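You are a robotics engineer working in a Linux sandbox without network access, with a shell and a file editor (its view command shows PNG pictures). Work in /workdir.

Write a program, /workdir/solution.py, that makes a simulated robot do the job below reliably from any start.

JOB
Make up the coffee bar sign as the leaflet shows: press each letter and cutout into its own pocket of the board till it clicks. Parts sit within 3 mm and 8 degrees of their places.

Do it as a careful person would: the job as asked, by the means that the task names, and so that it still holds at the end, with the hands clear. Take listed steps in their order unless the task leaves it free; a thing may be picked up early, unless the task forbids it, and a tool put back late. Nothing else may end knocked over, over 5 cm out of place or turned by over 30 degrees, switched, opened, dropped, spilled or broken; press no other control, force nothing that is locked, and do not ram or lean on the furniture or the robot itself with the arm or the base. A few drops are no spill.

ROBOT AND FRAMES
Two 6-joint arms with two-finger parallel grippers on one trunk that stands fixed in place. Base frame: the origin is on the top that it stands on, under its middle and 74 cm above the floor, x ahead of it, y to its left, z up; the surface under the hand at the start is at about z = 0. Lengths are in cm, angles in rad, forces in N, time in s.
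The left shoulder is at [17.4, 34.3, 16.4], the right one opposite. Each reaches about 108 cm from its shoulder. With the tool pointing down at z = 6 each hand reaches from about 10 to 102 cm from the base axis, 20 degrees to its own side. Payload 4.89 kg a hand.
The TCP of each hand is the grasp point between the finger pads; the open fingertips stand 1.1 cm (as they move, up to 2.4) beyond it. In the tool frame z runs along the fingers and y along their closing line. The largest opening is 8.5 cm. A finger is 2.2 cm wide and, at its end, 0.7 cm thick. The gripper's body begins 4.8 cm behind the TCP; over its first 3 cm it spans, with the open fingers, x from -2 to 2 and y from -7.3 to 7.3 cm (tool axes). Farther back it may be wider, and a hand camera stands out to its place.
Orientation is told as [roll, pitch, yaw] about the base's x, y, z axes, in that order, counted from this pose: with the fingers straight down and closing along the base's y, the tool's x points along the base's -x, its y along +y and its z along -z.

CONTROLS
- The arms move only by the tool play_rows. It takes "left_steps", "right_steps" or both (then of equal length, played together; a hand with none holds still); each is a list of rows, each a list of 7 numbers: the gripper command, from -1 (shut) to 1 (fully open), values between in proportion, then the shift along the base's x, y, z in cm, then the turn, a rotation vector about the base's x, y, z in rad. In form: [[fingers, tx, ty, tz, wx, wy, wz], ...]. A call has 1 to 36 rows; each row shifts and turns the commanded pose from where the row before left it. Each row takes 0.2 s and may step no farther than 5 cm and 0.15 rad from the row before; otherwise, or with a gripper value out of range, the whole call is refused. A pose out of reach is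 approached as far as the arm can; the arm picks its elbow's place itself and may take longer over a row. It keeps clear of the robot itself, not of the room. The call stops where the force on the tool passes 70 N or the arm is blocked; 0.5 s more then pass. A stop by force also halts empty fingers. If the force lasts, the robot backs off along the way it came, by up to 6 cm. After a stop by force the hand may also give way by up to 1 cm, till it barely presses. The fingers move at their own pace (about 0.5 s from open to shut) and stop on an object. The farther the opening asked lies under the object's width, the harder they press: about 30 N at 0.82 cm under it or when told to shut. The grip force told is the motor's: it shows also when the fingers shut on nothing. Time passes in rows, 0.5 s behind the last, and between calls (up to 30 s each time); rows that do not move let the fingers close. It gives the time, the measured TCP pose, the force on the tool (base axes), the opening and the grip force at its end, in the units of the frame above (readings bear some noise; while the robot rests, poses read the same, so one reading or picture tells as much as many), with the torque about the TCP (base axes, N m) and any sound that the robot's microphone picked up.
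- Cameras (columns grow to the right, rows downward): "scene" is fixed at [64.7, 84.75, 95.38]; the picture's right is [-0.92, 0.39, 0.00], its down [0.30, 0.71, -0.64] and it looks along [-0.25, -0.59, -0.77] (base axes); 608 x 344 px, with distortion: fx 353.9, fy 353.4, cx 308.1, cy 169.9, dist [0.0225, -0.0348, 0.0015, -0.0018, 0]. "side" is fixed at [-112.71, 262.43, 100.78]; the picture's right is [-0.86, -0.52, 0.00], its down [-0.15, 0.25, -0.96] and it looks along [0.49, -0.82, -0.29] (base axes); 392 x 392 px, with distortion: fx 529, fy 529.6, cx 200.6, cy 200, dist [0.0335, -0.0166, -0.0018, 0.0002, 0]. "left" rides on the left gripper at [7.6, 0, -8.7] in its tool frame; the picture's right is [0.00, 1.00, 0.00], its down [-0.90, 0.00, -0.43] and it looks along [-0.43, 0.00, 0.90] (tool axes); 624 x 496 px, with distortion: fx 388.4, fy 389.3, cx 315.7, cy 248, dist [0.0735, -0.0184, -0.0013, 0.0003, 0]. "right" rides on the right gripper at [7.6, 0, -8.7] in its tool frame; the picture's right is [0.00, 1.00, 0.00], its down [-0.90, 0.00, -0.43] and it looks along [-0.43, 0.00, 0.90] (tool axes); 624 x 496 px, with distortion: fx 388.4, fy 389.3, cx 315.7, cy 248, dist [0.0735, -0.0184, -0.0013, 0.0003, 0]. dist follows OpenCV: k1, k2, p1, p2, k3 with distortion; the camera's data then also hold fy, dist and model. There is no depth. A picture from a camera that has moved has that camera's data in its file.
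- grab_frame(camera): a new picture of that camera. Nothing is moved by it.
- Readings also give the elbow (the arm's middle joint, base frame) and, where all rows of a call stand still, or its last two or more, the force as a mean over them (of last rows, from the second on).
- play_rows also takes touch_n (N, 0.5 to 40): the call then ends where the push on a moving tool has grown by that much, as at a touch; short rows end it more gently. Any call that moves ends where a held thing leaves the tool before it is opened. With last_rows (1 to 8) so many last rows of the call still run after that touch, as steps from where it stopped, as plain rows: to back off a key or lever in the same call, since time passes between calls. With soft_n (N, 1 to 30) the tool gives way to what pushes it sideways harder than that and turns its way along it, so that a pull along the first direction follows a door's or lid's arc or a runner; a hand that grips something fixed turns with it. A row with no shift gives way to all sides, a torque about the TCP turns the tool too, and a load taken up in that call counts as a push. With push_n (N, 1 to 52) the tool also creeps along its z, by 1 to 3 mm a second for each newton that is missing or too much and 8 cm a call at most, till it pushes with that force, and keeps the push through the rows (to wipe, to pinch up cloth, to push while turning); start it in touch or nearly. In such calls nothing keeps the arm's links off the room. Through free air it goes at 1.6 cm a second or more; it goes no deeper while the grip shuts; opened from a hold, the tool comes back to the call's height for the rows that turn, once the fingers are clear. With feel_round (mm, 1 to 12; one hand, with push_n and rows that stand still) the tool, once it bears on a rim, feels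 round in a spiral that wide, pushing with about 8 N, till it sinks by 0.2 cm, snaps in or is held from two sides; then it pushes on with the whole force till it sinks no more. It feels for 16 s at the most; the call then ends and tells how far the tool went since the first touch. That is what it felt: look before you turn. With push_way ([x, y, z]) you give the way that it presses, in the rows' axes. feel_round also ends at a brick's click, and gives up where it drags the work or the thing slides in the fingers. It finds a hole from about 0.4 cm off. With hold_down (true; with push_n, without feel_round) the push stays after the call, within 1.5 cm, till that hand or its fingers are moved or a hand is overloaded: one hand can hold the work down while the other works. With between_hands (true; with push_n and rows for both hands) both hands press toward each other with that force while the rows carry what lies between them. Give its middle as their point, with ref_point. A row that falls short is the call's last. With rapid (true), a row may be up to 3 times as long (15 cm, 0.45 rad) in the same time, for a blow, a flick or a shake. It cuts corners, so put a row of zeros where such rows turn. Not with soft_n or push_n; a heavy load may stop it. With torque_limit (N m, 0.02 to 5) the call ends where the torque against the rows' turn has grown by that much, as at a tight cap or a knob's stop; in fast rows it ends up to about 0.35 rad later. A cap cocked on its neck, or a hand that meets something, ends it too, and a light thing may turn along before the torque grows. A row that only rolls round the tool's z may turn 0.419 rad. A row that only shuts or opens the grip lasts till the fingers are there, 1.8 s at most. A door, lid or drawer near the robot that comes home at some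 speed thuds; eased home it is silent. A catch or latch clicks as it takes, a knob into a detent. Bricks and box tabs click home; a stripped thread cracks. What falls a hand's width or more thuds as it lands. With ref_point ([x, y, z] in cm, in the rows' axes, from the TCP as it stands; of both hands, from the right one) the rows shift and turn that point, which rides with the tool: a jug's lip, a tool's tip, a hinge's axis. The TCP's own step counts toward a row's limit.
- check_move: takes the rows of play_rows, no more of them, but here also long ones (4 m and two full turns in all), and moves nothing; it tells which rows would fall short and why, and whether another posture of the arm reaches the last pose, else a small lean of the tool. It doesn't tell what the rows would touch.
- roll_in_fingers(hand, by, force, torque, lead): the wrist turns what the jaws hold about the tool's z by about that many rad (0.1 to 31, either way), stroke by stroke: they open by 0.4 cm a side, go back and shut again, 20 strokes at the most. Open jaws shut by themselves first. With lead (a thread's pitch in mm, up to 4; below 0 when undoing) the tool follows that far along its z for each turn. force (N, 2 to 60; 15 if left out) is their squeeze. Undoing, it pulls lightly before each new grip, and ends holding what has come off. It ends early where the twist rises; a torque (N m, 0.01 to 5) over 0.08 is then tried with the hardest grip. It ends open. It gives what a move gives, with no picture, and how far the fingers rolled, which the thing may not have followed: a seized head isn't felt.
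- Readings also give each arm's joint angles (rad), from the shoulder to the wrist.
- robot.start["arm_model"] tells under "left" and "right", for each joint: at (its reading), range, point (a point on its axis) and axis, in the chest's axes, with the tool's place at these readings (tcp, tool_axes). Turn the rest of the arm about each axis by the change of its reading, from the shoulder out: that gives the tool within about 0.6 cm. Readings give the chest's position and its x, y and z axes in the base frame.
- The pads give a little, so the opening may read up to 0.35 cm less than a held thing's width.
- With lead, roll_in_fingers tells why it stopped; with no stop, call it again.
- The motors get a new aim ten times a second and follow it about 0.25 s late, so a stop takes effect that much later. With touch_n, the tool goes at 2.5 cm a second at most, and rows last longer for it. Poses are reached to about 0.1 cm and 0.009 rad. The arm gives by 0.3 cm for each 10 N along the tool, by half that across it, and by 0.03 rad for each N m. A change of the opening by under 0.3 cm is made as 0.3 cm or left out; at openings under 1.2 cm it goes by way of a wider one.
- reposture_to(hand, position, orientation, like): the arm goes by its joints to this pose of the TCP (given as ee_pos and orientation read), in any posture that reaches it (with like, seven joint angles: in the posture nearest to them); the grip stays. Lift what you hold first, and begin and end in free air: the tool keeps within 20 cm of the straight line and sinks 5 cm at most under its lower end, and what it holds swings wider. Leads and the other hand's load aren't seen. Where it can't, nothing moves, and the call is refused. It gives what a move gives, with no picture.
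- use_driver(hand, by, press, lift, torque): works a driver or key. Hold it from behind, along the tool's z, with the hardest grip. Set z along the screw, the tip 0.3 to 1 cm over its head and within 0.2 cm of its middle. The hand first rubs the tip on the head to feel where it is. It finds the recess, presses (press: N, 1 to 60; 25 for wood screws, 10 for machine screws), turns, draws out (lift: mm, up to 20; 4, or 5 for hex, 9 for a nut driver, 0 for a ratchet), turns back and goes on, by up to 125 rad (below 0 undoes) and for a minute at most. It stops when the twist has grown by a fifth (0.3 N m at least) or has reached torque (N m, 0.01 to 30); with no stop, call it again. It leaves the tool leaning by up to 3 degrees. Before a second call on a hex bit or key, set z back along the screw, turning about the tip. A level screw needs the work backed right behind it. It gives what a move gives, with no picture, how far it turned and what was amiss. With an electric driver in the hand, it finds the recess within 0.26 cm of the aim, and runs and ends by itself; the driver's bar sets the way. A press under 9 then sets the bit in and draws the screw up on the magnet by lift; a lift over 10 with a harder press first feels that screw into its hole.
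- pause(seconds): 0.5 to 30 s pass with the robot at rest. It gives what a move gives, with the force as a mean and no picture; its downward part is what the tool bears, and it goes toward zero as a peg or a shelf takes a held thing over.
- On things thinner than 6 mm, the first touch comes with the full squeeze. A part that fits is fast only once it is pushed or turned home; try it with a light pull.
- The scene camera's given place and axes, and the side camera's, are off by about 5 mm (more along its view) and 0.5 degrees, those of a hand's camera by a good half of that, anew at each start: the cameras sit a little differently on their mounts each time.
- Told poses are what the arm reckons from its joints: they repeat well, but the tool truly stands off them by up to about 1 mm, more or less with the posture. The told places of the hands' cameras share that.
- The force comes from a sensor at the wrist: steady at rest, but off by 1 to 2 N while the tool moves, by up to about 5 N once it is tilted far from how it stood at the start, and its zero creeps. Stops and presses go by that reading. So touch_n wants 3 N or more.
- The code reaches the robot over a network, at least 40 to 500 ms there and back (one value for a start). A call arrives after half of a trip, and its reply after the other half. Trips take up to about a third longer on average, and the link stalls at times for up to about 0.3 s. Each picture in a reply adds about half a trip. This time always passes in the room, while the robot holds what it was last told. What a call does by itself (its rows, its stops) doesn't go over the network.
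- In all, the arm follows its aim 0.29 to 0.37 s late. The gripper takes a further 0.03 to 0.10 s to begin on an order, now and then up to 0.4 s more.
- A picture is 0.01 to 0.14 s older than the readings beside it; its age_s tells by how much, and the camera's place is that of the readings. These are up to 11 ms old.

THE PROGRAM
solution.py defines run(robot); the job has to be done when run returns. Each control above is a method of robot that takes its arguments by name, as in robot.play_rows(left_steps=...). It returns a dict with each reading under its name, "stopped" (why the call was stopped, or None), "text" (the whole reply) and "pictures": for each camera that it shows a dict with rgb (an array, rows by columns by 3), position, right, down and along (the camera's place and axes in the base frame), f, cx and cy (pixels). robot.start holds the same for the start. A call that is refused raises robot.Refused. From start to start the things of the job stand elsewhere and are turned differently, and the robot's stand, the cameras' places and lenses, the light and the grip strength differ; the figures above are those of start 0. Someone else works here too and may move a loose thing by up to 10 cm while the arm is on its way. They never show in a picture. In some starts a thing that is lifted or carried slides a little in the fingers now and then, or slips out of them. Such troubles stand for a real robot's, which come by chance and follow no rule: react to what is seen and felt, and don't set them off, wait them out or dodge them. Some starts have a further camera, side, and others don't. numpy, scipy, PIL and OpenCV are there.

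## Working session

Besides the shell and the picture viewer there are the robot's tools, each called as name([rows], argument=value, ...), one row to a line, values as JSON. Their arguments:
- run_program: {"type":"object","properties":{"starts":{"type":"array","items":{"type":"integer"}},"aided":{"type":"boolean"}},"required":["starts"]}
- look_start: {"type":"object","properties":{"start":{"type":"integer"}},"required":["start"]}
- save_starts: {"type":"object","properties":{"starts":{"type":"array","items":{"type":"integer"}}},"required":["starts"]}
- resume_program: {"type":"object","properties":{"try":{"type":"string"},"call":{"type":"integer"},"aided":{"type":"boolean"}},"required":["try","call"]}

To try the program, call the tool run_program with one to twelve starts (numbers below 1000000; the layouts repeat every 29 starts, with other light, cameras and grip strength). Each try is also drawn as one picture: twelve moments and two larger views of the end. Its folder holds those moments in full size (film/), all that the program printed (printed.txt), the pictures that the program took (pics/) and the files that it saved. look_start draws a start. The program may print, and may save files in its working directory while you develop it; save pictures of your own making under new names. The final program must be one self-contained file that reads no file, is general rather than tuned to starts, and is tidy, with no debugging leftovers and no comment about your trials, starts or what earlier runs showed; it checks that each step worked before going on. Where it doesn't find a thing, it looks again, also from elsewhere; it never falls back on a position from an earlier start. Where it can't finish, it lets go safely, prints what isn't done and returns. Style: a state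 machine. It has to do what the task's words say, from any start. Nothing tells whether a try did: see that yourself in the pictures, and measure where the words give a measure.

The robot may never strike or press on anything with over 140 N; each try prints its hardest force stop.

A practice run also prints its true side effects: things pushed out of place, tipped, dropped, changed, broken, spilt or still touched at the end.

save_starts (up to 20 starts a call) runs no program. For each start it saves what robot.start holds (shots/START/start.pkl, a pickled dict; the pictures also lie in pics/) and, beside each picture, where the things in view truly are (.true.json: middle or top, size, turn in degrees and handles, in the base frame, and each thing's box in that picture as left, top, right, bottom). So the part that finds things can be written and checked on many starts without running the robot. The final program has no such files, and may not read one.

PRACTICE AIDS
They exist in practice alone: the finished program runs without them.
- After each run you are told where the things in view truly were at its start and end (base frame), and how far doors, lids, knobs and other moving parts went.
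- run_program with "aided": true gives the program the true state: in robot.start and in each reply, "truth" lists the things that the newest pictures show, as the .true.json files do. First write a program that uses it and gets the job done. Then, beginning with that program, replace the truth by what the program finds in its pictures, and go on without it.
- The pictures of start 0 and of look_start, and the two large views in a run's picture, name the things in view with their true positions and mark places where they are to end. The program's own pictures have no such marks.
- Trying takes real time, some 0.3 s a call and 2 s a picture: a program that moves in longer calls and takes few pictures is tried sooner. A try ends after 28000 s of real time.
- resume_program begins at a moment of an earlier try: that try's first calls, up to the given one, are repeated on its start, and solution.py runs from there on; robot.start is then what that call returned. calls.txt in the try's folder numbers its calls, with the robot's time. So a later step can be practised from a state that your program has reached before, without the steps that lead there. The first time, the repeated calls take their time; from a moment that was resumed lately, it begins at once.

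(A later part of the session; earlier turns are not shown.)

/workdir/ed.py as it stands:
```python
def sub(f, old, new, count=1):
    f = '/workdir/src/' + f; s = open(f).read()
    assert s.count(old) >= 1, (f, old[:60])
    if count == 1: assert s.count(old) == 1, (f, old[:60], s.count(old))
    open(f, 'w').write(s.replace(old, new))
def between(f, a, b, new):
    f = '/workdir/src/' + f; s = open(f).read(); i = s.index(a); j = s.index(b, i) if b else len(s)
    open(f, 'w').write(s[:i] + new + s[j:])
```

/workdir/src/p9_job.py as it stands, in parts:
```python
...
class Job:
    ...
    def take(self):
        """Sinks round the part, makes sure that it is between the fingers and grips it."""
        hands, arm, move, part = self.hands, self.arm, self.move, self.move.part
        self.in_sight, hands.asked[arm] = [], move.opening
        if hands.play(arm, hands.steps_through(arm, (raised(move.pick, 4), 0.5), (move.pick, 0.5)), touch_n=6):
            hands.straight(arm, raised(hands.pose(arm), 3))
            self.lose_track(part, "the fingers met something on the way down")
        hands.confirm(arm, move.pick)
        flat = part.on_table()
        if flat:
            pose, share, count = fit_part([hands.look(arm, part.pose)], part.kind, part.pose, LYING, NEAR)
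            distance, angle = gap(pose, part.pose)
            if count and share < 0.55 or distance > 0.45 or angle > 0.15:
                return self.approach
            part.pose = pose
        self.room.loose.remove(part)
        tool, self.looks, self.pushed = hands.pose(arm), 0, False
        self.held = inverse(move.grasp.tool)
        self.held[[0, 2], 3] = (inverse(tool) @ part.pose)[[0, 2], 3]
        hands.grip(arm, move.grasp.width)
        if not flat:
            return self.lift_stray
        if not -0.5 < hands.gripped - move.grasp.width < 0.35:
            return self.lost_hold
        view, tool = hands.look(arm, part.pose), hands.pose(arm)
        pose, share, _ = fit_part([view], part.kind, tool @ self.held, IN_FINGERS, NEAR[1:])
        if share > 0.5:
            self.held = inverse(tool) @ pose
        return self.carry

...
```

```bash
cd /workdir && cat src/p7_scout.py src/p8_plan.py; cat build.py; cat lg.sh
```

```text
# ---------------------------------------------------------------- where to look

class Scout:
    """Keeps track of the patches of the table that still want a look and picks the view that shows most."""

    HIGH = 36.0

    def __init__(self, room):
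        self.room = room
        self.cells = np.array([(x, y, 1.0) for x in range(-6, 70, 4) for y in range(-78, 82, 4)])
        self.wanted = np.zeros(len(self.cells))
        self.views = []
        for arm in room.arms:
            postures = np.array([(-arm.side * turn, reach, self.HIGH, pitch, lean, roll)
                                 for turn in np.arange(-1.2, 1.6, 0.3) for reach in (30, 42, 54)
                                 for pitch, lean, roll in [(0.25, 0, 0), (0.75, 0, 0), (0.3, 0.4, 0), (0.7, 0.5, 0),
                                                           (0.7, -0.4, 0), (0, 0, 1.5), (0, 0, -1.5)]])
            self.views += [(arm, posture, self._in_sight(arm, posture))
                           for posture in postures[arm.in_reach(postures)]]

    def _in_sight(self, arm, posture):
        camera = arm.pose(posture) @ CAMERA_IN_TOOL
        local = moved(inverse(camera), self.cells)
        right, down = (local[:, :2] / np.maximum(local[:, 2:], 1e-3)).T
        seen = (np.abs(right) < 0.72) & (down > -0.56) & (down < np.where(np.abs(right) < 0.17, 0.5, 0.05))
        seen &= self._sharp(camera[:3, 3])
        second = self.room.other(arm)
        links = np.vstack([arm.link_centres(posture)[arm.ROOT], second.link_centres(second.parked)[arm.ROOT]])
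        links -= camera[:3, 3]
        along = unit(self.cells - camera[:3, 3]) @ links.T
        missed = (links ** 2).sum(1) - along ** 2 > (np.tile(arm.LINK_RADII[arm.ROOT], 2) + 1.5) ** 2
        return seen & (missed | (along < 0)).all(1)

    def _sharp(self, eye):
        distance = np.linalg.norm(self.cells - eye, axis=1)
        return (distance < 62) & (eye[2] / distance > 0.68)

    def want(self, centre, spread):
        """Starts afresh, with the patches round a place wanted most."""
        self.wanted = np.exp(-0.5 * (np.linalg.norm(self.cells[:, :2] - centre[:2], axis=1) / spread) ** 2) + 1e-3

    def note(self, view):
        around = self.cells[:, None] + np.array([(2.5, 0, 0), (-2.5, 0, 0), (0, 2.5, 0), (0, -2.5, 0)])
        self.wanted[view.shows(view.project(around)).all(1) & self._sharp(view.eye)] *= 0.03

    def best_views(self, now):
        """(arm, posture) by their worth; `now` holds the arms' postures. Each one handed out counts as used."""
        free = np.zeros(len(self.views), bool)
        for arm in self.room.arms:
            own = np.array([view[0] is arm for view in self.views])
            postures = np.array([view[1] for view in self.views])[own]
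            free[own] = self.room.clearance(arm, postures, FULL_OPENING, travelling=True) > 0.5
        worth = []
        for arm, posture, seen in self.views:
            second = self.room.other(arm)
            rows = row_count(now[arm], posture) + row_count(now[second], second.parked)
            worth.append(self.wanted[seen].sum() / (30 + rows))
        for i in np.argsort(worth)[::-1]:
            if free[i]:
                arm, posture, seen = self.views[i]
                self.wanted[seen] *= 0.4
                yield arm, posture

    def views_of(self, arm, point, distance, start, slant):
        """Postures in which the camera has a point in plain sight, each from as new a side as can be.
        The tool is best tilted by `slant`; the less that is, the more the camera looks from the side."""
        room, second = self.room, self.room.other(arm)
        sight = CAMERA_IN_TOOL[:3, :3] @ unit(np.array([0, -0.15, 1]))
        tool_at_point = pose_of(-CAMERA_IN_TOOL[:3, 3] - distance * sight)
        yaws, tilts = (grid.ravel() for grid in np.meshgrid(np.arange(16) * np.pi / 8, (0, 0.4, -0.3, 0.75)))
        tools = np.array([flat_pose(*point, yaw) @ pose_of(rotvec=(0, np.pi + tilt, 0)) @ tool_at_point
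                          for yaw, tilt in zip(yaws, tilts)])
        postures, eyes = arm.posture(tools), (tools @ CAMERA_IN_TOOL)[:, None, :3, 3]
        rays, radii = point + np.linspace(0.35, 0.9, 8)[:, None] * (eyes - point), np.full(8, 1.5)
        links = np.vstack([a.link_centres(a.parked)[:3] for a in (arm, second)])
        free = np.min([room.clearance(arm, postures, FULL_OPENING, travelling=True) - 0.3,
                       ball_gaps(rays, radii, links, np.tile(arm.LINK_RADII[:3], 2))]
                      + [solid_gaps(body, pose, rays, radii) for body, pose in room.tall_things()], 0) > 0
        novelty = np.full(len(yaws), 2.2)
        while free.any():
            cost = row_count(start, postures) + 50 * np.abs(tilts - slant) - 30 * novelty
            best = np.where(free, cost, np.inf).argmin()
            start, free[best] = postures[best], False
            novelty = np.minimum(novelty, np.arccos(np.cos(yaws - yaws[best])))
            yield start


# ---------------------------------------------------------------- choosing grasps

LOOK_HEIGHT = 7.0               # above its grasp, the hand stops to look at a part
TILTS = (0, 15, 35, 45, 55)     # degrees about the closing line
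WIDE, NARROW = 1.8, 0.8         # how far beyond a part's width the fingers open
TIP_GAP = 0.08                  # left under the fingertips
MAX_DROP = 0.45                 # how far above the table a part may be let go, where a fingertip is lower than it
SLIDES = np.linspace(-1.2, 1.2, 9)      # of a tilted pad along a part, for each unit of the tilt's sine


class Grasp:
    """The tool's pose in a part's frame, with the width between the pads."""

    def __init__(self, tool, width, cost):
        self.tool, self.width, self.cost = tool, width, cost


class Move:
    """One pick and place. Without a pocket the part is only set down, to be taken anew."""

    def __init__(self, arm, part, grasp, opening, goal, pocket=None):
        self.arm, self.part, self.grasp, self.opening, self.goal, self.pocket = arm, part, grasp, opening, goal, pocket
        self.pick, place = part.pose @ grasp.tool, goal @ grasp.tool
        self.place = shifted(place, max(TIP_GAP - tip_height(place, grasp.width), 0) * UP)


def tip_height(tool, width):
    """Of the lowest corner of the fingertips."""
    x, y, z, height = np.moveaxis(tool[..., 2, :], -1, 0)
    return height + fingertip(width) * z - 1.1 * np.abs(x) - width / 2 * np.abs(y)


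def tilt_of(tool):
    return np.degrees(np.arccos(np.clip(-tool[2, 2], -1, 1)))


def can_rest(tool):
    """Whether a held part can be left on the table with the tool turned like this."""
    return abs(tool[2, 1]) < 0.15 and tool[2, 2] < -0.5


def bites(tools, contacts, width):
    """For each tool pose, how far the contacts of both sides reach in between the pads."""
    sides = [(points - tools[:, None, :3, 3]) @ tools[0, :3, :3] for points in contacts]
    return np.min([((np.abs(side[..., 0]) < 1) * (fingertip(width) - side[..., 2])).max(1) for side in sides], 0)


def grasps(kind, pose, tilts, floor=0.0, rest=None, rises=(0, 0.2)):
    """The ways to take a part that lies at a pose, and that also allow to set it down as `rest` if given."""
    found = {}
    tilts = sorted({sign * tilt for tilt in np.radians(tilts) for sign in (1, -1)})
    for grip, turn in itertools.product(kind.grips, kind.symmetries):
        closing, point = (pose @ turn)[:3, :3] @ grip.axis, moved(pose @ turn, grip.centre)
        if abs(closing[2]) > 0.6:
            continue
        up, contacts = unit(UP - closing[2] * closing), [moved(pose @ turn, points) for points in grip.contacts]
        point -= up * max(point @ up + 1 - min((points @ up).max() for points in contacts), 0)
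        for tilt in tilts:
            aside = np.sin(tilt) * np.cross(up, closing)
            z = aside - np.cos(tilt) * up
            tool = pose_of(point - fingertip(grip.width) * z)
            tool[:3, :3] = np.c_[np.cross(closing, z), closing, z]
            there = tool if rest is None else rest @ inverse(pose) @ tool
            if rest is not None and not can_rest(there):
                continue
            least = max(floor + TIP_GAP - tip_height(tool, grip.width), 0) / up[2]
            for rise in least + np.array(rises):
                tools = shifted(np.tile(tool, (len(SLIDES), 1, 1)), rise * up + SLIDES[:, None] * aside)
                bite = bites(tools, contacts, grip.width)
                drop = np.maximum(TIP_GAP - tip_height(there @ inverse(tool) @ tools, grip.width), 0)
                cost = (grip.cost + 0.0075 * (tilt_of(tool) ** 2 + tilt_of(there) ** 2) * (1 + (rest is not None))
                        + 10 * rise + 2 * np.abs(SLIDES) + 25 * drop + 60 * np.maximum(0.9 - bite, 0))
                best = np.where((bite > 0.35) & (drop < MAX_DROP), cost, np.inf).argmin()
                if bite[best] > 0.35 and drop[best] < MAX_DROP:
                    for roll in (0, np.pi):
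                        grasp = Grasp(inverse(pose) @ tools[best] @ flat_pose(0, 0, 0, roll), grip.width, cost[best])
                        found.setdefault(tuple(grasp.tool.round(2).flat), grasp)
    return list(found.values())


class Planner:
    def __init__(self, room):
        self.room = room
        self.used_spots = []
        self.failed = []        # (kind, width) of each grip that did not hold

    def spare(self, arm, tools, width, opening, but, top=LOOK_HEIGHT, least=0.0):
        """For each tool pose the room to spare on the way down to it and as the fingers shut; exact if over `least`."""
        spare = np.where(tools[:, 2, 2] < -0.5, 1.0, -10.0)
        for rise, wide in ((0, opening), (top, opening), (0, width), (1.2, opening), (top / 2, opening)):
            free = spare > least
            if free.any():
                postures = arm.posture(raised(tools[free], rise))
                spare[free] = np.minimum(spare[free], self.room.clearance(arm, postures, wide, but=but))
        return spare

    def usable(self, arm, pose, options, beyond, but, top=LOOK_HEIGHT, least=0.0):
        """{grasp: room to spare} of those grasps that are free with the part at this pose."""
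        free = {}
        for width in sorted({grasp.width for grasp in options}):
            alike = [grasp for grasp in options if grasp.width == width]
            tools = np.array([pose @ grasp.tool for grasp in alike])
            spare = self.spare(arm, tools, width, min(width + beyond, FULL_OPENING), but, top, least)
            free.update((grasp, room) for grasp, room in zip(alike, spare) if room > least)
        return free

    def seatings(self, pocket):
        """(arm, grasp) with which a part can be pressed into a pocket, the tool as upright as can be."""
        seat = seat_pose(self.room.board, pocket)
        for tilts in (TILTS[:1], TILTS[1:2], TILTS[2:3], TILTS[3:]):
            options = grasps(POCKETS[pocket][0], seat, tilts, BOARD_SIZE[2] + 0.2)
            found = [(arm, grasp) for arm in self.room.arms
                     for grasp in self.usable(arm, seat, options, NARROW, None, 3.5)]
            if found:
                least = min(grasp.cost for _, grasp in found)
                return [(arm, grasp) for arm, grasp in found if grasp.cost < least + 4]
        return []

    def picks(self, arm, part, options, but):
        """(grasp, opening) for those grasps with which the arm can take the part."""
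        wide = self.usable(arm, part.pose, options, WIDE, but)
        narrow = self.usable(arm, part.pose, [grasp for grasp in options if grasp not in wide], NARROW, but)
        return ([(grasp, min(grasp.width + WIDE, FULL_OPENING)) for grasp in wide]
                + [(grasp, grasp.width + NARROW) for grasp in narrow])

    def insertions(self, part, pocket, seatings, but):
        """The moves that bring a part straight into its pocket."""
        moves, seat = [], seat_pose(self.room.board, pocket)
        for turn, arm in itertools.product(part.turns(), self.room.arms):
            if (part.pose @ turn)[2, 2] > 0.8:
                options = [Grasp(turn @ grasp.tool, grasp.width, grasp.cost) for a, grasp in seatings if a is arm]
                moves += [Move(arm, part, grasp, opening, seat @ inverse(turn), pocket)
                          for grasp, opening in self.picks(arm, part, options, but)]
        return moves

    def spots(self, part, but):
        """Bare places on the table, the handiest first."""
        room = self.room
        cells = np.array([(x, room.board[1, 3] + y, 0) for x in range(12, 56, 3) for y in range(-45, 46, 3)])
        things = room.low_things(but) + room.tall_things()
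        free = np.min([(moved(inverse(pose), cells + UP) @ body.planes[:, :3].T + body.planes[:, 3]).max(1)
                       for body, pose in things], 0) - part.kind.radius
        foot = np.min([np.linalg.norm(cells - arm.base, axis=1) for arm in room.arms], 0)
        cost = (np.linalg.norm(cells - part.pose[:3, 3], axis=1) + np.linalg.norm(cells - room.board[:3, 3], axis=1)
                - 6 * np.minimum(free, 8) + 3 * np.maximum(30 - foot, 0))
        chosen = []
        for i in np.argsort(cost):
            taken = chosen + self.used_spots[-3:]
            if free[i] > 2 and foot[i] > 15 and all(np.linalg.norm(cells[i] - spot) > 5 for spot in taken):
                chosen.append(cells[i])
        return chosen

    def set_downs(self, arm, part, picks, rest, spot, but):
        """The moves with these (grasp, opening) that leave the part on a spot, lying as `rest`."""
        goals = [flat_pose(*spot, yaw) @ rest for yaw in np.arange(12) * np.pi / 6]
        moves = []
        for width in sorted({grasp.width for grasp, _ in picks}):
            alike = [Move(arm, part, grasp, opening, goal)
                     for grasp, opening in picks if grasp.width == width for goal in goals]
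            tools = np.array([move.place for move in alike])
            moves += itertools.compress(alike, self.spare(arm, tools, width, width + NARROW, but) > 0)
        return moves

    def transfers(self, part, flips, now, but):
        """Moves that set a part down elsewhere, so many flips from face up, the handiest first."""
        kind = part.kind
        if flips == part.flips():
            rests = kind.rests_near(part.pose)[:1]
        else:
            rests = ([rest for rest in kind.alike(kind.usual_rests) if part.at(rest).flips() == flips]
                     or [rest for rest in kind.all_rests if part.at(rest).flips() == flips])
        ways = []
        for rest in rests:
            options = grasps(kind, part.pose, TILTS, rest=rest)
            for arm in self.room.arms:
                picks = sorted(self.picks(arm, part, options, but), key=lambda pick: pick[0].cost)
                ways.append((arm, picks[:6], rest))
        for spot in self.spots(part, but)[:12]:
            moves = [move for arm, picks, rest in ways for move in self.set_downs(arm, part, picks, rest, spot, but)]
            goals = []
            for move in sorted(moves, key=lambda move: self.cost(move, now)):
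                if not any(kind.gap(move.goal, goal)[1] < 0.8 for goal in goals):
                    goals.append(move.goal)
                    yield move

    def cost(self, move, now):
        arm, second = move.arm, self.room.other(move.arm)
        pick, place = arm.posture(move.pick), arm.posture(move.place)
        rows = row_count(now[arm], pick) + row_count(pick, place) + row_count(now[second], second.parked)
        return (move.grasp.cost + 0.3 * rows + 12 * (move.opening < move.grasp.width + 1)
                + 30 * (1 - min(move.part.quality, 0.7)))

    def first_move(self, part, pocket, seatings, now, steps, but):
        """The first of so many moves that bring a part into its pocket, or None."""
        if steps == 1:
            return min(self.insertions(part, pocket, seatings, but), key=lambda m: self.cost(m, now), default=None)
        for flips in range(max(part.flips() - 1, 0), min(part.flips(), steps - 2) + 1):
            for move in itertools.islice(self.transfers(part, flips, now, but), 40 if steps == 2 else 5):
                if self.first_move(part.at(move.goal), pocket, seatings, now, steps - 1, but):
                    return move
        return None

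    def plan(self, pocket, parts, now):
        """The best next move towards filling a pocket with one of these parts, or None.
        A stray, which does not lie flat on the table, is taken out of the way first."""
        seatings = self.seatings(pocket)
        if not seatings:
            return None
        strays = [part for part in parts if not part.on_table()]
        for steps in range(1, 0 if strays else 5):
            moves = [self.first_move(part, pocket, seatings, now, steps, part) for part in parts]
            if any(moves):
                return min(filter(None, moves), key=lambda move: self.cost(move, now))
        return next(filter(None, (self.retrieval(part, now) for part in strays or parts)), None)

    def aside(self, arm, part, grasp, opening, now):
        """A move with this grasp that leaves the part on a bare spot, turned as little as can be; or None."""
        spots = self.spots(part, part)[:12]
        for rest in part.kind.rests_near(part.pose):
            if can_rest(rest @ grasp.tool):
                for spot in spots:
                    moves = self.set_downs(arm, part, [(grasp, opening)], rest, spot, part)
                    if moves:
                        return min(moves, key=lambda move: self.cost(move, now))
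        return None

    def retrieval(self, part, now):
        """A move that takes a part out from wherever it lies, by what the fingers can reach of it; or None."""
        options = grasps(part.kind, part.pose, TILTS[:4], rises=np.arange(0, 2.1, 0.2))
        ranked = [(grasp.cost + 2 * grasp.width + 25 * self.failed.count((part.kind, grasp.width))
                   + 150 * max(0.15 - spare, 0) + 25 * (WIDE - beyond) ** 2, arm, grasp, beyond)
                  for arm, beyond in itertools.product(self.room.arms, (1.4, NARROW, 0.5))
                  for grasp, spare in self.usable(arm, part.pose, options, beyond, part, least=-0.3).items()]
        ranked.sort(key=lambda entry: entry[0])
        moves = (self.aside(arm, part, grasp, grasp.width + beyond, now) for _, arm, grasp, beyond in ranked[:30])
        return next(filter(None, moves), None)

    def pressings(self, pocket, now):
        """(arm, tool pose, opening) with which both fingertips rest on a part in its pocket, the handiest first."""
        kind, seat = POCKETS[pocket][0], seat_pose(self.room.board, pocket)
        found = []
        for grasp, arm in itertools.product(grasps(kind, seat, TILTS[:4], rises=[0]), self.room.arms):
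            opening, tool = max(grasp.width - 1.8, 0.1), seat @ grasp.tool
            middle = np.r_[moved(tool, fingertip(grasp.width) * UP)[:2], seat[2, 3] + THICK / 2]
            tool = shifted(tool, middle - moved(tool, (-1.1 * np.sign(tool[2, 0].round(2)), 0, fingertip(opening))))
            postures = arm.posture(np.array([raised(tool, rise) for rise in (0.3, 2)]))
            if self.room.clearance(arm, postures, opening).min() > 0:
                found.append((grasp.cost + 0.3 * row_count(now[arm], postures[1]), arm, tool, opening))
        return [entry[1:] for entry in sorted(found, key=lambda entry: entry[0])]
import glob,sys
parts=sorted(glob.glob('/workdir/src/p[0-9]*.py'))
src=''.join(open(f).read() for f in parts)
open('/workdir/lib.py','w').write(src)
if len(sys.argv)>1:
    extra='' if sys.argv[1]=='final' else open(f'/workdir/src/{sys.argv[1]}.py').read()
    if sys.argv[2:]: extra=extra.replace('STRESS = 0','STRESS = '+sys.argv[2])
    if sys.argv[3:]:
        import pickle,re
        run,n=sys.argv[3].split(':'); extra=extra.replace('RESUME = None',f'RESUME = {(run,int(n))!r}')
        d=glob.glob(f'/workdir/runs/{run}*/')[0]; t=pickle.load(open(d+'shots.pkl','rb'))[int(n)-1]['reading']['time_s']
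        print(t,[l.strip()[:70] for l in open(d+'calls.txt') if str(t) in l])
    open('/workdir/solution.py','w').write(src+extra)
print(len(src.split('\n')),'lines')
#!/bin/bash
# lg.sh run from-look to-look
awk -v a="look #$2 " -v b="look #$3 " 'index($0,a){p=1} index($0,b){p=0} p' /workdir/runs/$1*/log.txt | sed 's/stopped in row/STOP/; s/ (\(left\|right\) hand)//; s/the force on the tool changed.*/touch/; s/cpu=[0-9]*//; s/, /,/g' | cut -c1-${4:-170}
```

```bash
cd /workdir && python - <<'E'
from ed import *
sub('p9_job.py','if count and share < 0.55 or distance','if count and share < 0.38 or distance')
E
python build.py && cat t_plan.py && (time python t_plan.py 1) 2>&1 | tail -45
```

```text
2176 lines
from dv import *
import time,sys
def scene(s,rng):
    arms,room,hands=setup(); board,parts=true_parts(s); room.board=board; room.loose=parts
    for k in range(1000):
        L=flat_pose(rng.uniform(51,60),board[1,3]+rng.uniform(-16,16),0,rng.uniform(-.27,.27))
        pts=np.vstack([p.pose[:3,3] for p in parts]+list(moved(board,BOARD.corners)))
        if (moved(inverse(L),pts)@LEAFLET.planes[:,:3].T+LEAFLET.planes[:,3]).max(1).min()>4-k/300: break
    room.leaflet=L
    room.right_wall=min(board[1,3]-70,min(p.pose[1,3] for p in parts)-26)
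    return arms,room
if __name__=='__main__':
  rng=np.random.default_rng(int(sys.argv[1]))
  for s in (map(int,sys.argv[2:]) if sys.argv[2:] else range(29)):
    arms,room=scene(s,rng); pl=Planner(room); now={a:a.parked for a in arms}; out=[]; t0=time.time()
    for i,(kind,_,_) in enumerate(POCKETS):
        txt=kind.name[:2]+':'
        again=kind.name=='saucer'
        for n in range(9):
            parts=[p for p in room.loose if p.kind is kind]
            if not parts: txt+='-'; break
            t=time.time(); m=pl.plan(i,parts,now) if all(p.on_table() for p in parts) else pl.retrieval([p for p in parts if not p.on_table()][0],now); t=time.time()-t
            if m is None: txt+='FAIL' if pl.seatings(i) else 'NOSEAT'; break
            a=m.arm; tilt=lambda P: round(np.degrees(np.arccos(-P[2,2].clip(-1,1))))
            place=m.place
            txt+=a.name[0].upper()+(f'{tilt(m.pick)}/{tilt(place)}' if tilt(m.pick) or tilt(place) else '')+('n' if m.opening<m.grasp.width+1 else '')+(f'w{m.grasp.width}' if m.grasp.width!=kind.grips[0].width else '')+(f'({t:.0f}s)' if t>2 else '')
            up=lambda P,h: a.posture(shifted(P,h*UP))
            if room.route(a,now[a],up(m.pick,7),m.opening) is None: txt+='!way1'
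            load=moved(inverse(m.grasp.tool),kind.corners); H=room.travel_height()+.3
            lo=lambda P: H-moved(P,kind.corners)[:,2].min()
            room.loose.remove(m.part)
            if room.route(a,up(m.pick,lo(m.part.pose)),up(place,lo(m.goal)),m.grasp.width,load) is None: txt+='!way2'
            b=room.other(a)
            if room.route(a,up(place,4),a.parked,8.5) is None: txt+='!way3'
            now={a:up(place,4),b:b.parked}
            if m.pocket is not None:
                if not pl.pressings(i,now): txt+='NOPRESS'
                if not again: break
                again=False; room.loose.append(Part(kind,seat_pose(room.board,i)@kind.mirrors[0],face_known=True)); txt+=' | '; continue
            room.loose.append(m.part.at(kind.settled(m.goal))); pl.used_spots.append(m.goal[:3,3]*(1,1,0)); txt+='>'
        room.filled.add(i); out.append(txt)
    print(s,' '.join(o for o in out if o.split(':',1)[1] not in('L','R','-')),f'{time.time()-t0:.0f}s',flush=True)
0 C:L35/35>L sa:L35/55w5.6>L | L>L45/45w5.6>Lw1.9>L15/15w1.9>L45/45w5.6>L cu:L15/15>Lw5.72 8s
1 F:L35/35>L E:L15/15>L sa:L45/45w5.6>L | L>L35/55w5.6>L45/45w5.6>L cu:Lw5.72 7s
2 C:Rw3.6>R F:L15/15w3.6>L R:R35/35w3.6>R sa:L15/15w1.9>L45/45w5.6>L | L>L45/45w5.6>R45/45w5.6>R cu:Rw5.72 5s
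3 C:L35/35>L E:L15/15>Ln E:Rw3.6>R A:R15/15>R sa:R45/45w5.6>R | L>L35/55w5.6>Lw1.9>L35/55w5.6>L cu:Lw5.72 6s
4 F:L15/15>L R:L15/15>L sa:L45/45w5.6>L | L>L45/45w5.6>R15/15w1.9>L45/45w5.6>L cu:L35/35w5.72>Lw5.72 st:L35/35>L 6s
5 C:L35/35w3.6>R sa:R45/45w5.6>L | L>L45/45w5.6>L45/45w5.6>L cu:Lw5.72 5s
6 F:L15/15>R E:R15/15w3.6>R B:R15/15w3.6>R sa:R45/45w5.6>R | L>R45/45w5.6>L45/45w5.6>L cu:Lw5.72 5s
7 F:L15/15>L E:L35/35w3.6>L A:L15/15>L R:R35/35>R sa:L45/45w5.6>L | L>L45/45w5.6>R45/45w5.6>R cu:Lw5.72 st:R15/15>R 6s
8 C:Lw3.6>L B:L15/15w3.6>R sa:R45/45w5.6>R | L>L45/45w5.6>L45/45w5.6>L cu:Lw5.72 be:L35/35>L 5s
9 F:Lw3.6>L F:L15/15>L E:L35/35>L sa:L35/55w5.6>L | L>L45/45w5.6>L45/45w5.6>L cu:Lw5.72 be:L15/15>R 7s
10 A:R15/15>R sa:R35/55w5.6>R | L>L35/55w5.6>R45/45w5.6>R cu:Rw5.72 st:R35/35w1.4>R be:R15/15 5s
11 F:L15/15w3.6>L E:R15/15>R sa:R45/45w5.6>L15/15w5.6 | L15/15w5.6>L>L35/55w5.6>L35/55w5.6>L15/15w5.6 cu:L15/15w5.72 st:L15/15>L 5s
12 O:R35/35>R F:R15/15>R sa:R35/55w5.6>R | L>L35/55w5.6>L35/55w5.6>L cu:L15/15>Lw5.72 6s
13 F:Rw3.6>R F:R15/15>R E:L15/15>L A:L15/15>L sa:L45/45w5.6>L | L>L45/45w5.6>L45/45w5.6>L cu:Lw5.72 6s
14 F:L15/15>L A:L15/15>L sa:R45/45w5.6>L | L>L45/45w5.6>R45/45w5.6>L cu:Lw5.72 st:L35/35w1.4>L 5s
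15 C:L35/35>L F:L15/15w3.6>L sa:L45/45w5.6>L15/15 | L15/15>L45/45w5.6>R35/55w5.6>R15/15 cu:R15/15>Rw5.72 st:R15/15>R 5s
16 O:R35/35>R F:R35/35>R E:R15/15>R R:R15/15w3.6>R sa:L45/45w5.6>L | L>R35/55w5.6>Rw1.9>L45/45w5.6>L cu:Lw5.72 8s
17 O:R35/35w3.6>R F:R15/15 F:Rw0.98 E:Rw3.6 R:L15/15>L sa:L45/45w5.6>L | L>L35/55w5.6>L45/45w5.6>L cu:Rw5.72 st:L15/15>L be:L35/35>L 7s
18 O:L35/35>L F:L35/35>R sa:L45/45nw5.6>L | L>L45/45w5.6>L45/45w5.6>L cu:Lw5.72 5s
19 F:L15/15>L sa:R45/45w5.6>L | L>R45/45w5.6>R55/35w5.6>R cu:Rw5.72 st:R15/15>R 6s
20 E:R15/15>L sa:L45/45w5.6>L | L>L45/45w5.6>R35/55w5.6>R cu:Rw5.72 st:R35/35>R be:R15/15>R 6s
21 O:R15/15>R sa:L45/45w5.6>L | L>L35/55w5.6>L35/55w5.6>L cu:Lw5.72 be:R35/35>R 5s
22 C:L35/35>L sa:L45/45w5.6>L | L>L45/45w5.6>L45/45w5.6>L cu:Lw5.72 5s
23 C:R15/15>L F:R15/15w3.6>R R:R15/15>R sa:R45/45w5.6>L | L>R45/45w5.6>R45/45w5.6>L cu:Lw5.72 be:L15/15>L 5s
24 sa:L45/45w5.6>L | L>L45/45w5.6>L45/45w5.6>L cu:Lw5.72 st:L15/15>L 5s
25 E:R35/35>R sa:R45/45w5.6>R | L>L35/55w5.6>R45/45w5.6>R cu:Rw5.72 st:R15/15w1.4>R 5s
26 O:R15/15>R F:R15/15>R F:L15/15w3.6>L A:R15/15>R sa:L45/45w5.6>L | L>R45/45w5.6>R45/45w5.6>R cu:Rw5.72 st:R35/35>R 5s
27 F:L35/35>L B:R15/15w3.6>R sa:R35/55w5.6>R | L>L45/45w5.6>R35/55w5.6>R cu:Rw5.72 st:R15/15>R st:L35/35>L 6s
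28 C:L35/35w3.6>L F:R15/15>R F:R15/15>R E:R15/15>R R:R15/15>R sa:R35/55w5.6>R | L>L45/45w5.6>L45/45w5.6>L cu:Rw5.72 st:L15/15>L be:L15/15>L 6s

real	2m47.513s
user	3m2.106s
sys	0m3.152s
```

```bash
cd /workdir && cat src/dev_log.py; ls; ls runs
```

```text
STRESS = 0
RESUME = None


def run(robot):
    import pickle, time, traceback
    if RESUME:
        import glob
        S = pickle.load(open(glob.glob(f'/workdir/runs/{RESUME[0]}*/shots.pkl')[0], 'rb')); e = S[RESUME[1] - 1]
        class Shim:
            start = {**robot.start, **S[0].get('start', {'arm_model': pickle.load(open('/workdir/shots/3/start.pkl', 'rb'))['arm_model'], 'pictures': {}})}
            def __getattr__(self, n, real=robot): return getattr(real, n)
        robot = Shim()
    job = Job(robot); hands = job.hands; room = job.room
    if RESUME:
        room.board, room.leaflet, room.filled, room.fallen = e['board'], e['leaflet'], set(e['filled']), {KINDS[k] for k in e['fallen']}
        room.loose = [Part(KINDS[k], *r) for k, *r in e['loose']]; room.right_wall = min(-57, room.board[1, 3] - 70)
        for a in room.arms:
            for x in S[:RESUME[1]]:
                if x['arm'] == a.name:
                    hands.mounts[a], hands.whites[a] = x['mount'], x['white']
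                    if not np.allclose(x['mount'], np.eye(4)): job.calibrated.add(a)
            hands.asked[a] = hands.opening(a)
            if a.name == e['arm']: job.arm = a
        job.survey = job.choose
    log = open('log.txt', 'w')
    def say(*a): print(*a, file=log, flush=True)
    r2 = lambda v, n=2: np.round(np.asarray(v, float), n).tolist()
    G = globals(); count = [0]; shots = []
    play0 = hands.play
    def play(arm, steps, **o):
        try: return play0(arm, steps, **o)
        finally:
            r = hands.reading; p = hands.pose(arm)
            extra = '' if job.target is None or job.held is None or cur[0] not in ('insert', 'press') else f' off {r2(step_between(job.target, p), 3)}'
            say(f"   play {arm.name[0]} n={len(steps)} {o or ''} t={r['time_s']} at {r2(p[:3, 3])} F={r2(r[arm.name + '_force'], 1)} op={r[arm.name + '_opening']}{extra} {(r['stopped'] or '')[:75]} {r.get('heard') or ''}")
            if 'feel_round' in o or (r['stopped'] and 'touch_n' not in o): say('      ', {k: v for k, v in r.items() if not k.startswith(('left_', 'right_', 'chest', 'text', 'pictures', 'time', 'truth')) and 'joints allow' not in k})
            for k in ('truth',):
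                if k in r: last_truth[0] = r[k]
    hands.play = play; last_truth = [None]
    look0 = hands.look; grabbed = [None]
    class Spy:
        def __getattr__(self, n): return getattr(robot, n)
        def grab_frame(self, **k): grabbed[0] = robot.grab_frame(**k); return grabbed[0]
    hands.robot = Spy()
    def look(arm, subject=None):
        v = look0(arm, subject); count[0] += 1; rep = grabbed[0]; pic = rep['pictures'][arm.name]
        shots.append(dict(n=count[0], arm=arm.name, pic={**pic, 'rgb': cv2.imencode('.png', pic['rgb'])[1]}, state=cur[0], subject=subject, kind=job.kind.name, pocket=job.pocket, held=job.held, board=room.board, leaflet=room.leaflet,
                          filled=set(room.filled), fallen={k.name for k in room.fallen}, mount=hands.mounts[arm], white=hands.whites[arm], truth=rep.get('truth'),
                          part=None if job.move is None else job.move.part.pose, loose=[(p.kind.name, p.pose, p.quality, p.distance, p.face_known) for p in room.loose],
                          reading={k: x for k, x in hands.reading.items() if k not in ('pictures', 'truth', 'text')}))
        if count[0] == 1: shots[0]['start'] = dict(arm_model=robot.start['arm_model'], pictures={k: dict(position=p['position'], f=p['f']) for k, p in robot.start['pictures'].items()})
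        say(f'   look #{count[0]} {arm.name}')
        return v
    hands.look = look
    def spy(name, show):
        f = G[name]
        def g(*a, **k):
            out = f(*a, **k); say('     ', name, show(out, *a)); return out
        G[name] = g
    spy('note_parts', lambda out, *a: ' '.join(f'{p.kind.name}:{p.quality:.2f}@{r2(p.pose[:2, 3], 1)}' + ('' if p.pose[2, 2] > .99 else f'z{r2(p.pose[2], 1)}') for p in out))
    spy('find_leaflet', lambda out, *a: f'{r2(out[0][:2, 3], 1)} {yaw_of(out[0]):.2f} {out[1]:.2f}')
    spy('fit_board', lambda out, v, r, p, *a: f'{r2(step_between(p, out[0]), 3)} {out[1]:.2f} {out[2]:.0f}')
    spy('fit_mount', lambda out, *a: f'{r2(step_between(np.eye(4), out[0]), 3)} board {r2(out[1][:2, 3])}')
    spy('fit_held', lambda out, v, k, tool, held, pushed: None if out is None else r2(step_between(held, inverse(tool) @ out), 3))
    spy('stray_place', lambda out, *a: None if out is None else r2(out))
    spy('is_seated', lambda out, v, b, i, *a: f'{i} {out}')
    def true_of(kind):
        ts = [t for t in (shots[-1]['truth'] or []) if t['name'].lower().split()[0] == kind.name.lower() or t['name'].lower().split()[1:2] == [kind.name.lower()]] if shots and isinstance(shots[-1]['truth'], list) else []
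        return [(t['centre'], t['yaw'], t['tilt']) for t in ts]
    spy('find_stray', lambda out, vs, votes, kind, place: f'q={out.quality:.2f} {r2(out.pose[:3, 3])} tilt {np.degrees(np.arccos(out.pose[2, 2].clip(-1, 1))):.0f} yaw {np.degrees(yaw_of(out.pose)):.0f} table={out.on_table()} seat={out.sits_at(job.seat)} true {true_of(kind)}')
    fp = G['fit_part']
    def fit_part_spy(views, kind, pose, spread, reaches, *a):
        out = fp(views, kind, pose, spread, reaches, *a)
        if reaches is NEAR or spread is IN_FINGERS: say(f'      near fit {r2(step_between(pose, out[0]), 3)} {out[1]:.2f} {out[2]:.0f}')
        return out
    G['fit_part'] = fit_part_spy
    if STRESS:
        rng = np.random.default_rng(int(abs(robot.start['left_ee_pos'][0]) * 100 + robot.start['pictures']['left']['f'] * 10)); dropped = set(); carry0 = job.carry
        def carry():
            if job.move.pocket is None or job.pocket in dropped or rng.random() > STRESS: return carry0()
            dropped.add(job.pocket); nxt = carry0(); arm = job.arm
            off = np.r_[rng.normal(size=2) * rng.choice([0.3, 3, 6]), 0]; v = np.r_[rng.normal(size=2) * rng.choice([0.0, 0.5, 1.5]), 0, 0, 0, 0].clip(-3, 3)
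            goal = shifted(hands.pose(arm), off); end = shifted(goal, 3 * v[:3])
            if room.clearance(arm, arm.posture(np.array([goal, end])), 7, True).min() > -0.5: hands.straight(arm, goal)
            else: v = v * 0
            hands.holding = False; hands.asked[arm] = job.move.grasp.width + 0.6
            say('STRESS drop', r2(off), r2(v[:2])); hands.play(arm, [v] * 3)
            raise Slipped
        job.carry = carry
    cr = hands.can_reach
    def can_reach(arm, tool, rise):
        ok = cr(arm, tool, rise)
        if not ok: say('   BARRED', arm.name, r2(tool[:3, 3]), r2(arm.posture(tool)))
        return ok
    hands.can_reach = can_reach
    sb = job.setback
    def setback(reason):
        say('!!! SETBACK', job.kind.name, reason); print(f"t={hands.reading['time_s']:.0f} #{count[0]} {job.kind.name}: {reason}"); sb(reason)
    job.setback = setback
    cur = ['']
    for name in 'survey calibrate find_board_again locate search choose approach look_below take lift_stray carry set_down align insert press withdraw release press_home lost_hold put_aside let_go inspect finish'.split():
        def wrap(f, name=name):
            def g():
                cur[0] = name; m = job.move
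                say(f'{name} [{job.pocket} {job.kind.name}] cpu={time.process_time():.0f}' + (f' w={m.grasp.width} op={m.opening:.1f} pocket={m.pocket} tilt={np.degrees(np.arccos(-m.pick[2, 2].clip(-1, 1))):.0f}' if name == 'take' else ''))
                return f()
            return g
        setattr(job, name, wrap(getattr(job, name)))
    try: job.run()
    except Exception: print(traceback.format_exc()[-1500:])
    finally:
        pickle.dump(shots, open('shots.pkl', 'wb')); log.close()
        print('robot time', hands.reading['time_s'], 'pictures', count[0], 'cpu', round(time.process_time()))
ba.pkl
ba.py
build.py
dbg1.py
dbg2.py
dbg3.py
dv.py
e1.py
ed.py
fake.py
geo.py
hv.py
lay.py
lg.sh
lib.py
mont.py
pics
runs
shapes0.py
shots
solution.py
src
src_v1
src_v2
start0
sv.py
t1.py
t2.py
t_depth.py
t_held.py
t_kin.py
t_lab.py
t_leaf.py
t_plan.py
t_probe.py
t_probe2.py
t_see.py
t_see2.py
t_y.py
truths.py
v
xlib.py
003_start3
004_start21
005_start3
006_start3
009_start116
009_start117
009_start119
009_start126
009_start127
009_start133
010_start119
011_start119
012_start119
013_start119
014_start116
014_start126
014_start127
014_start133
015_start127
016_start126
016_start127
017_start127
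018_start145
018_start146
018_start149
018_start156
019_start145
019_start156
020_start156
021_start175
021_start176
021_start178
021_start179
021_start180
021_start181
```

```bash
cd /workdir && python build.py dev_log && df -h /workdir | tail -1
```

```text
2176 lines
/dev/vda        252G  3.5G   78G   5% /
```

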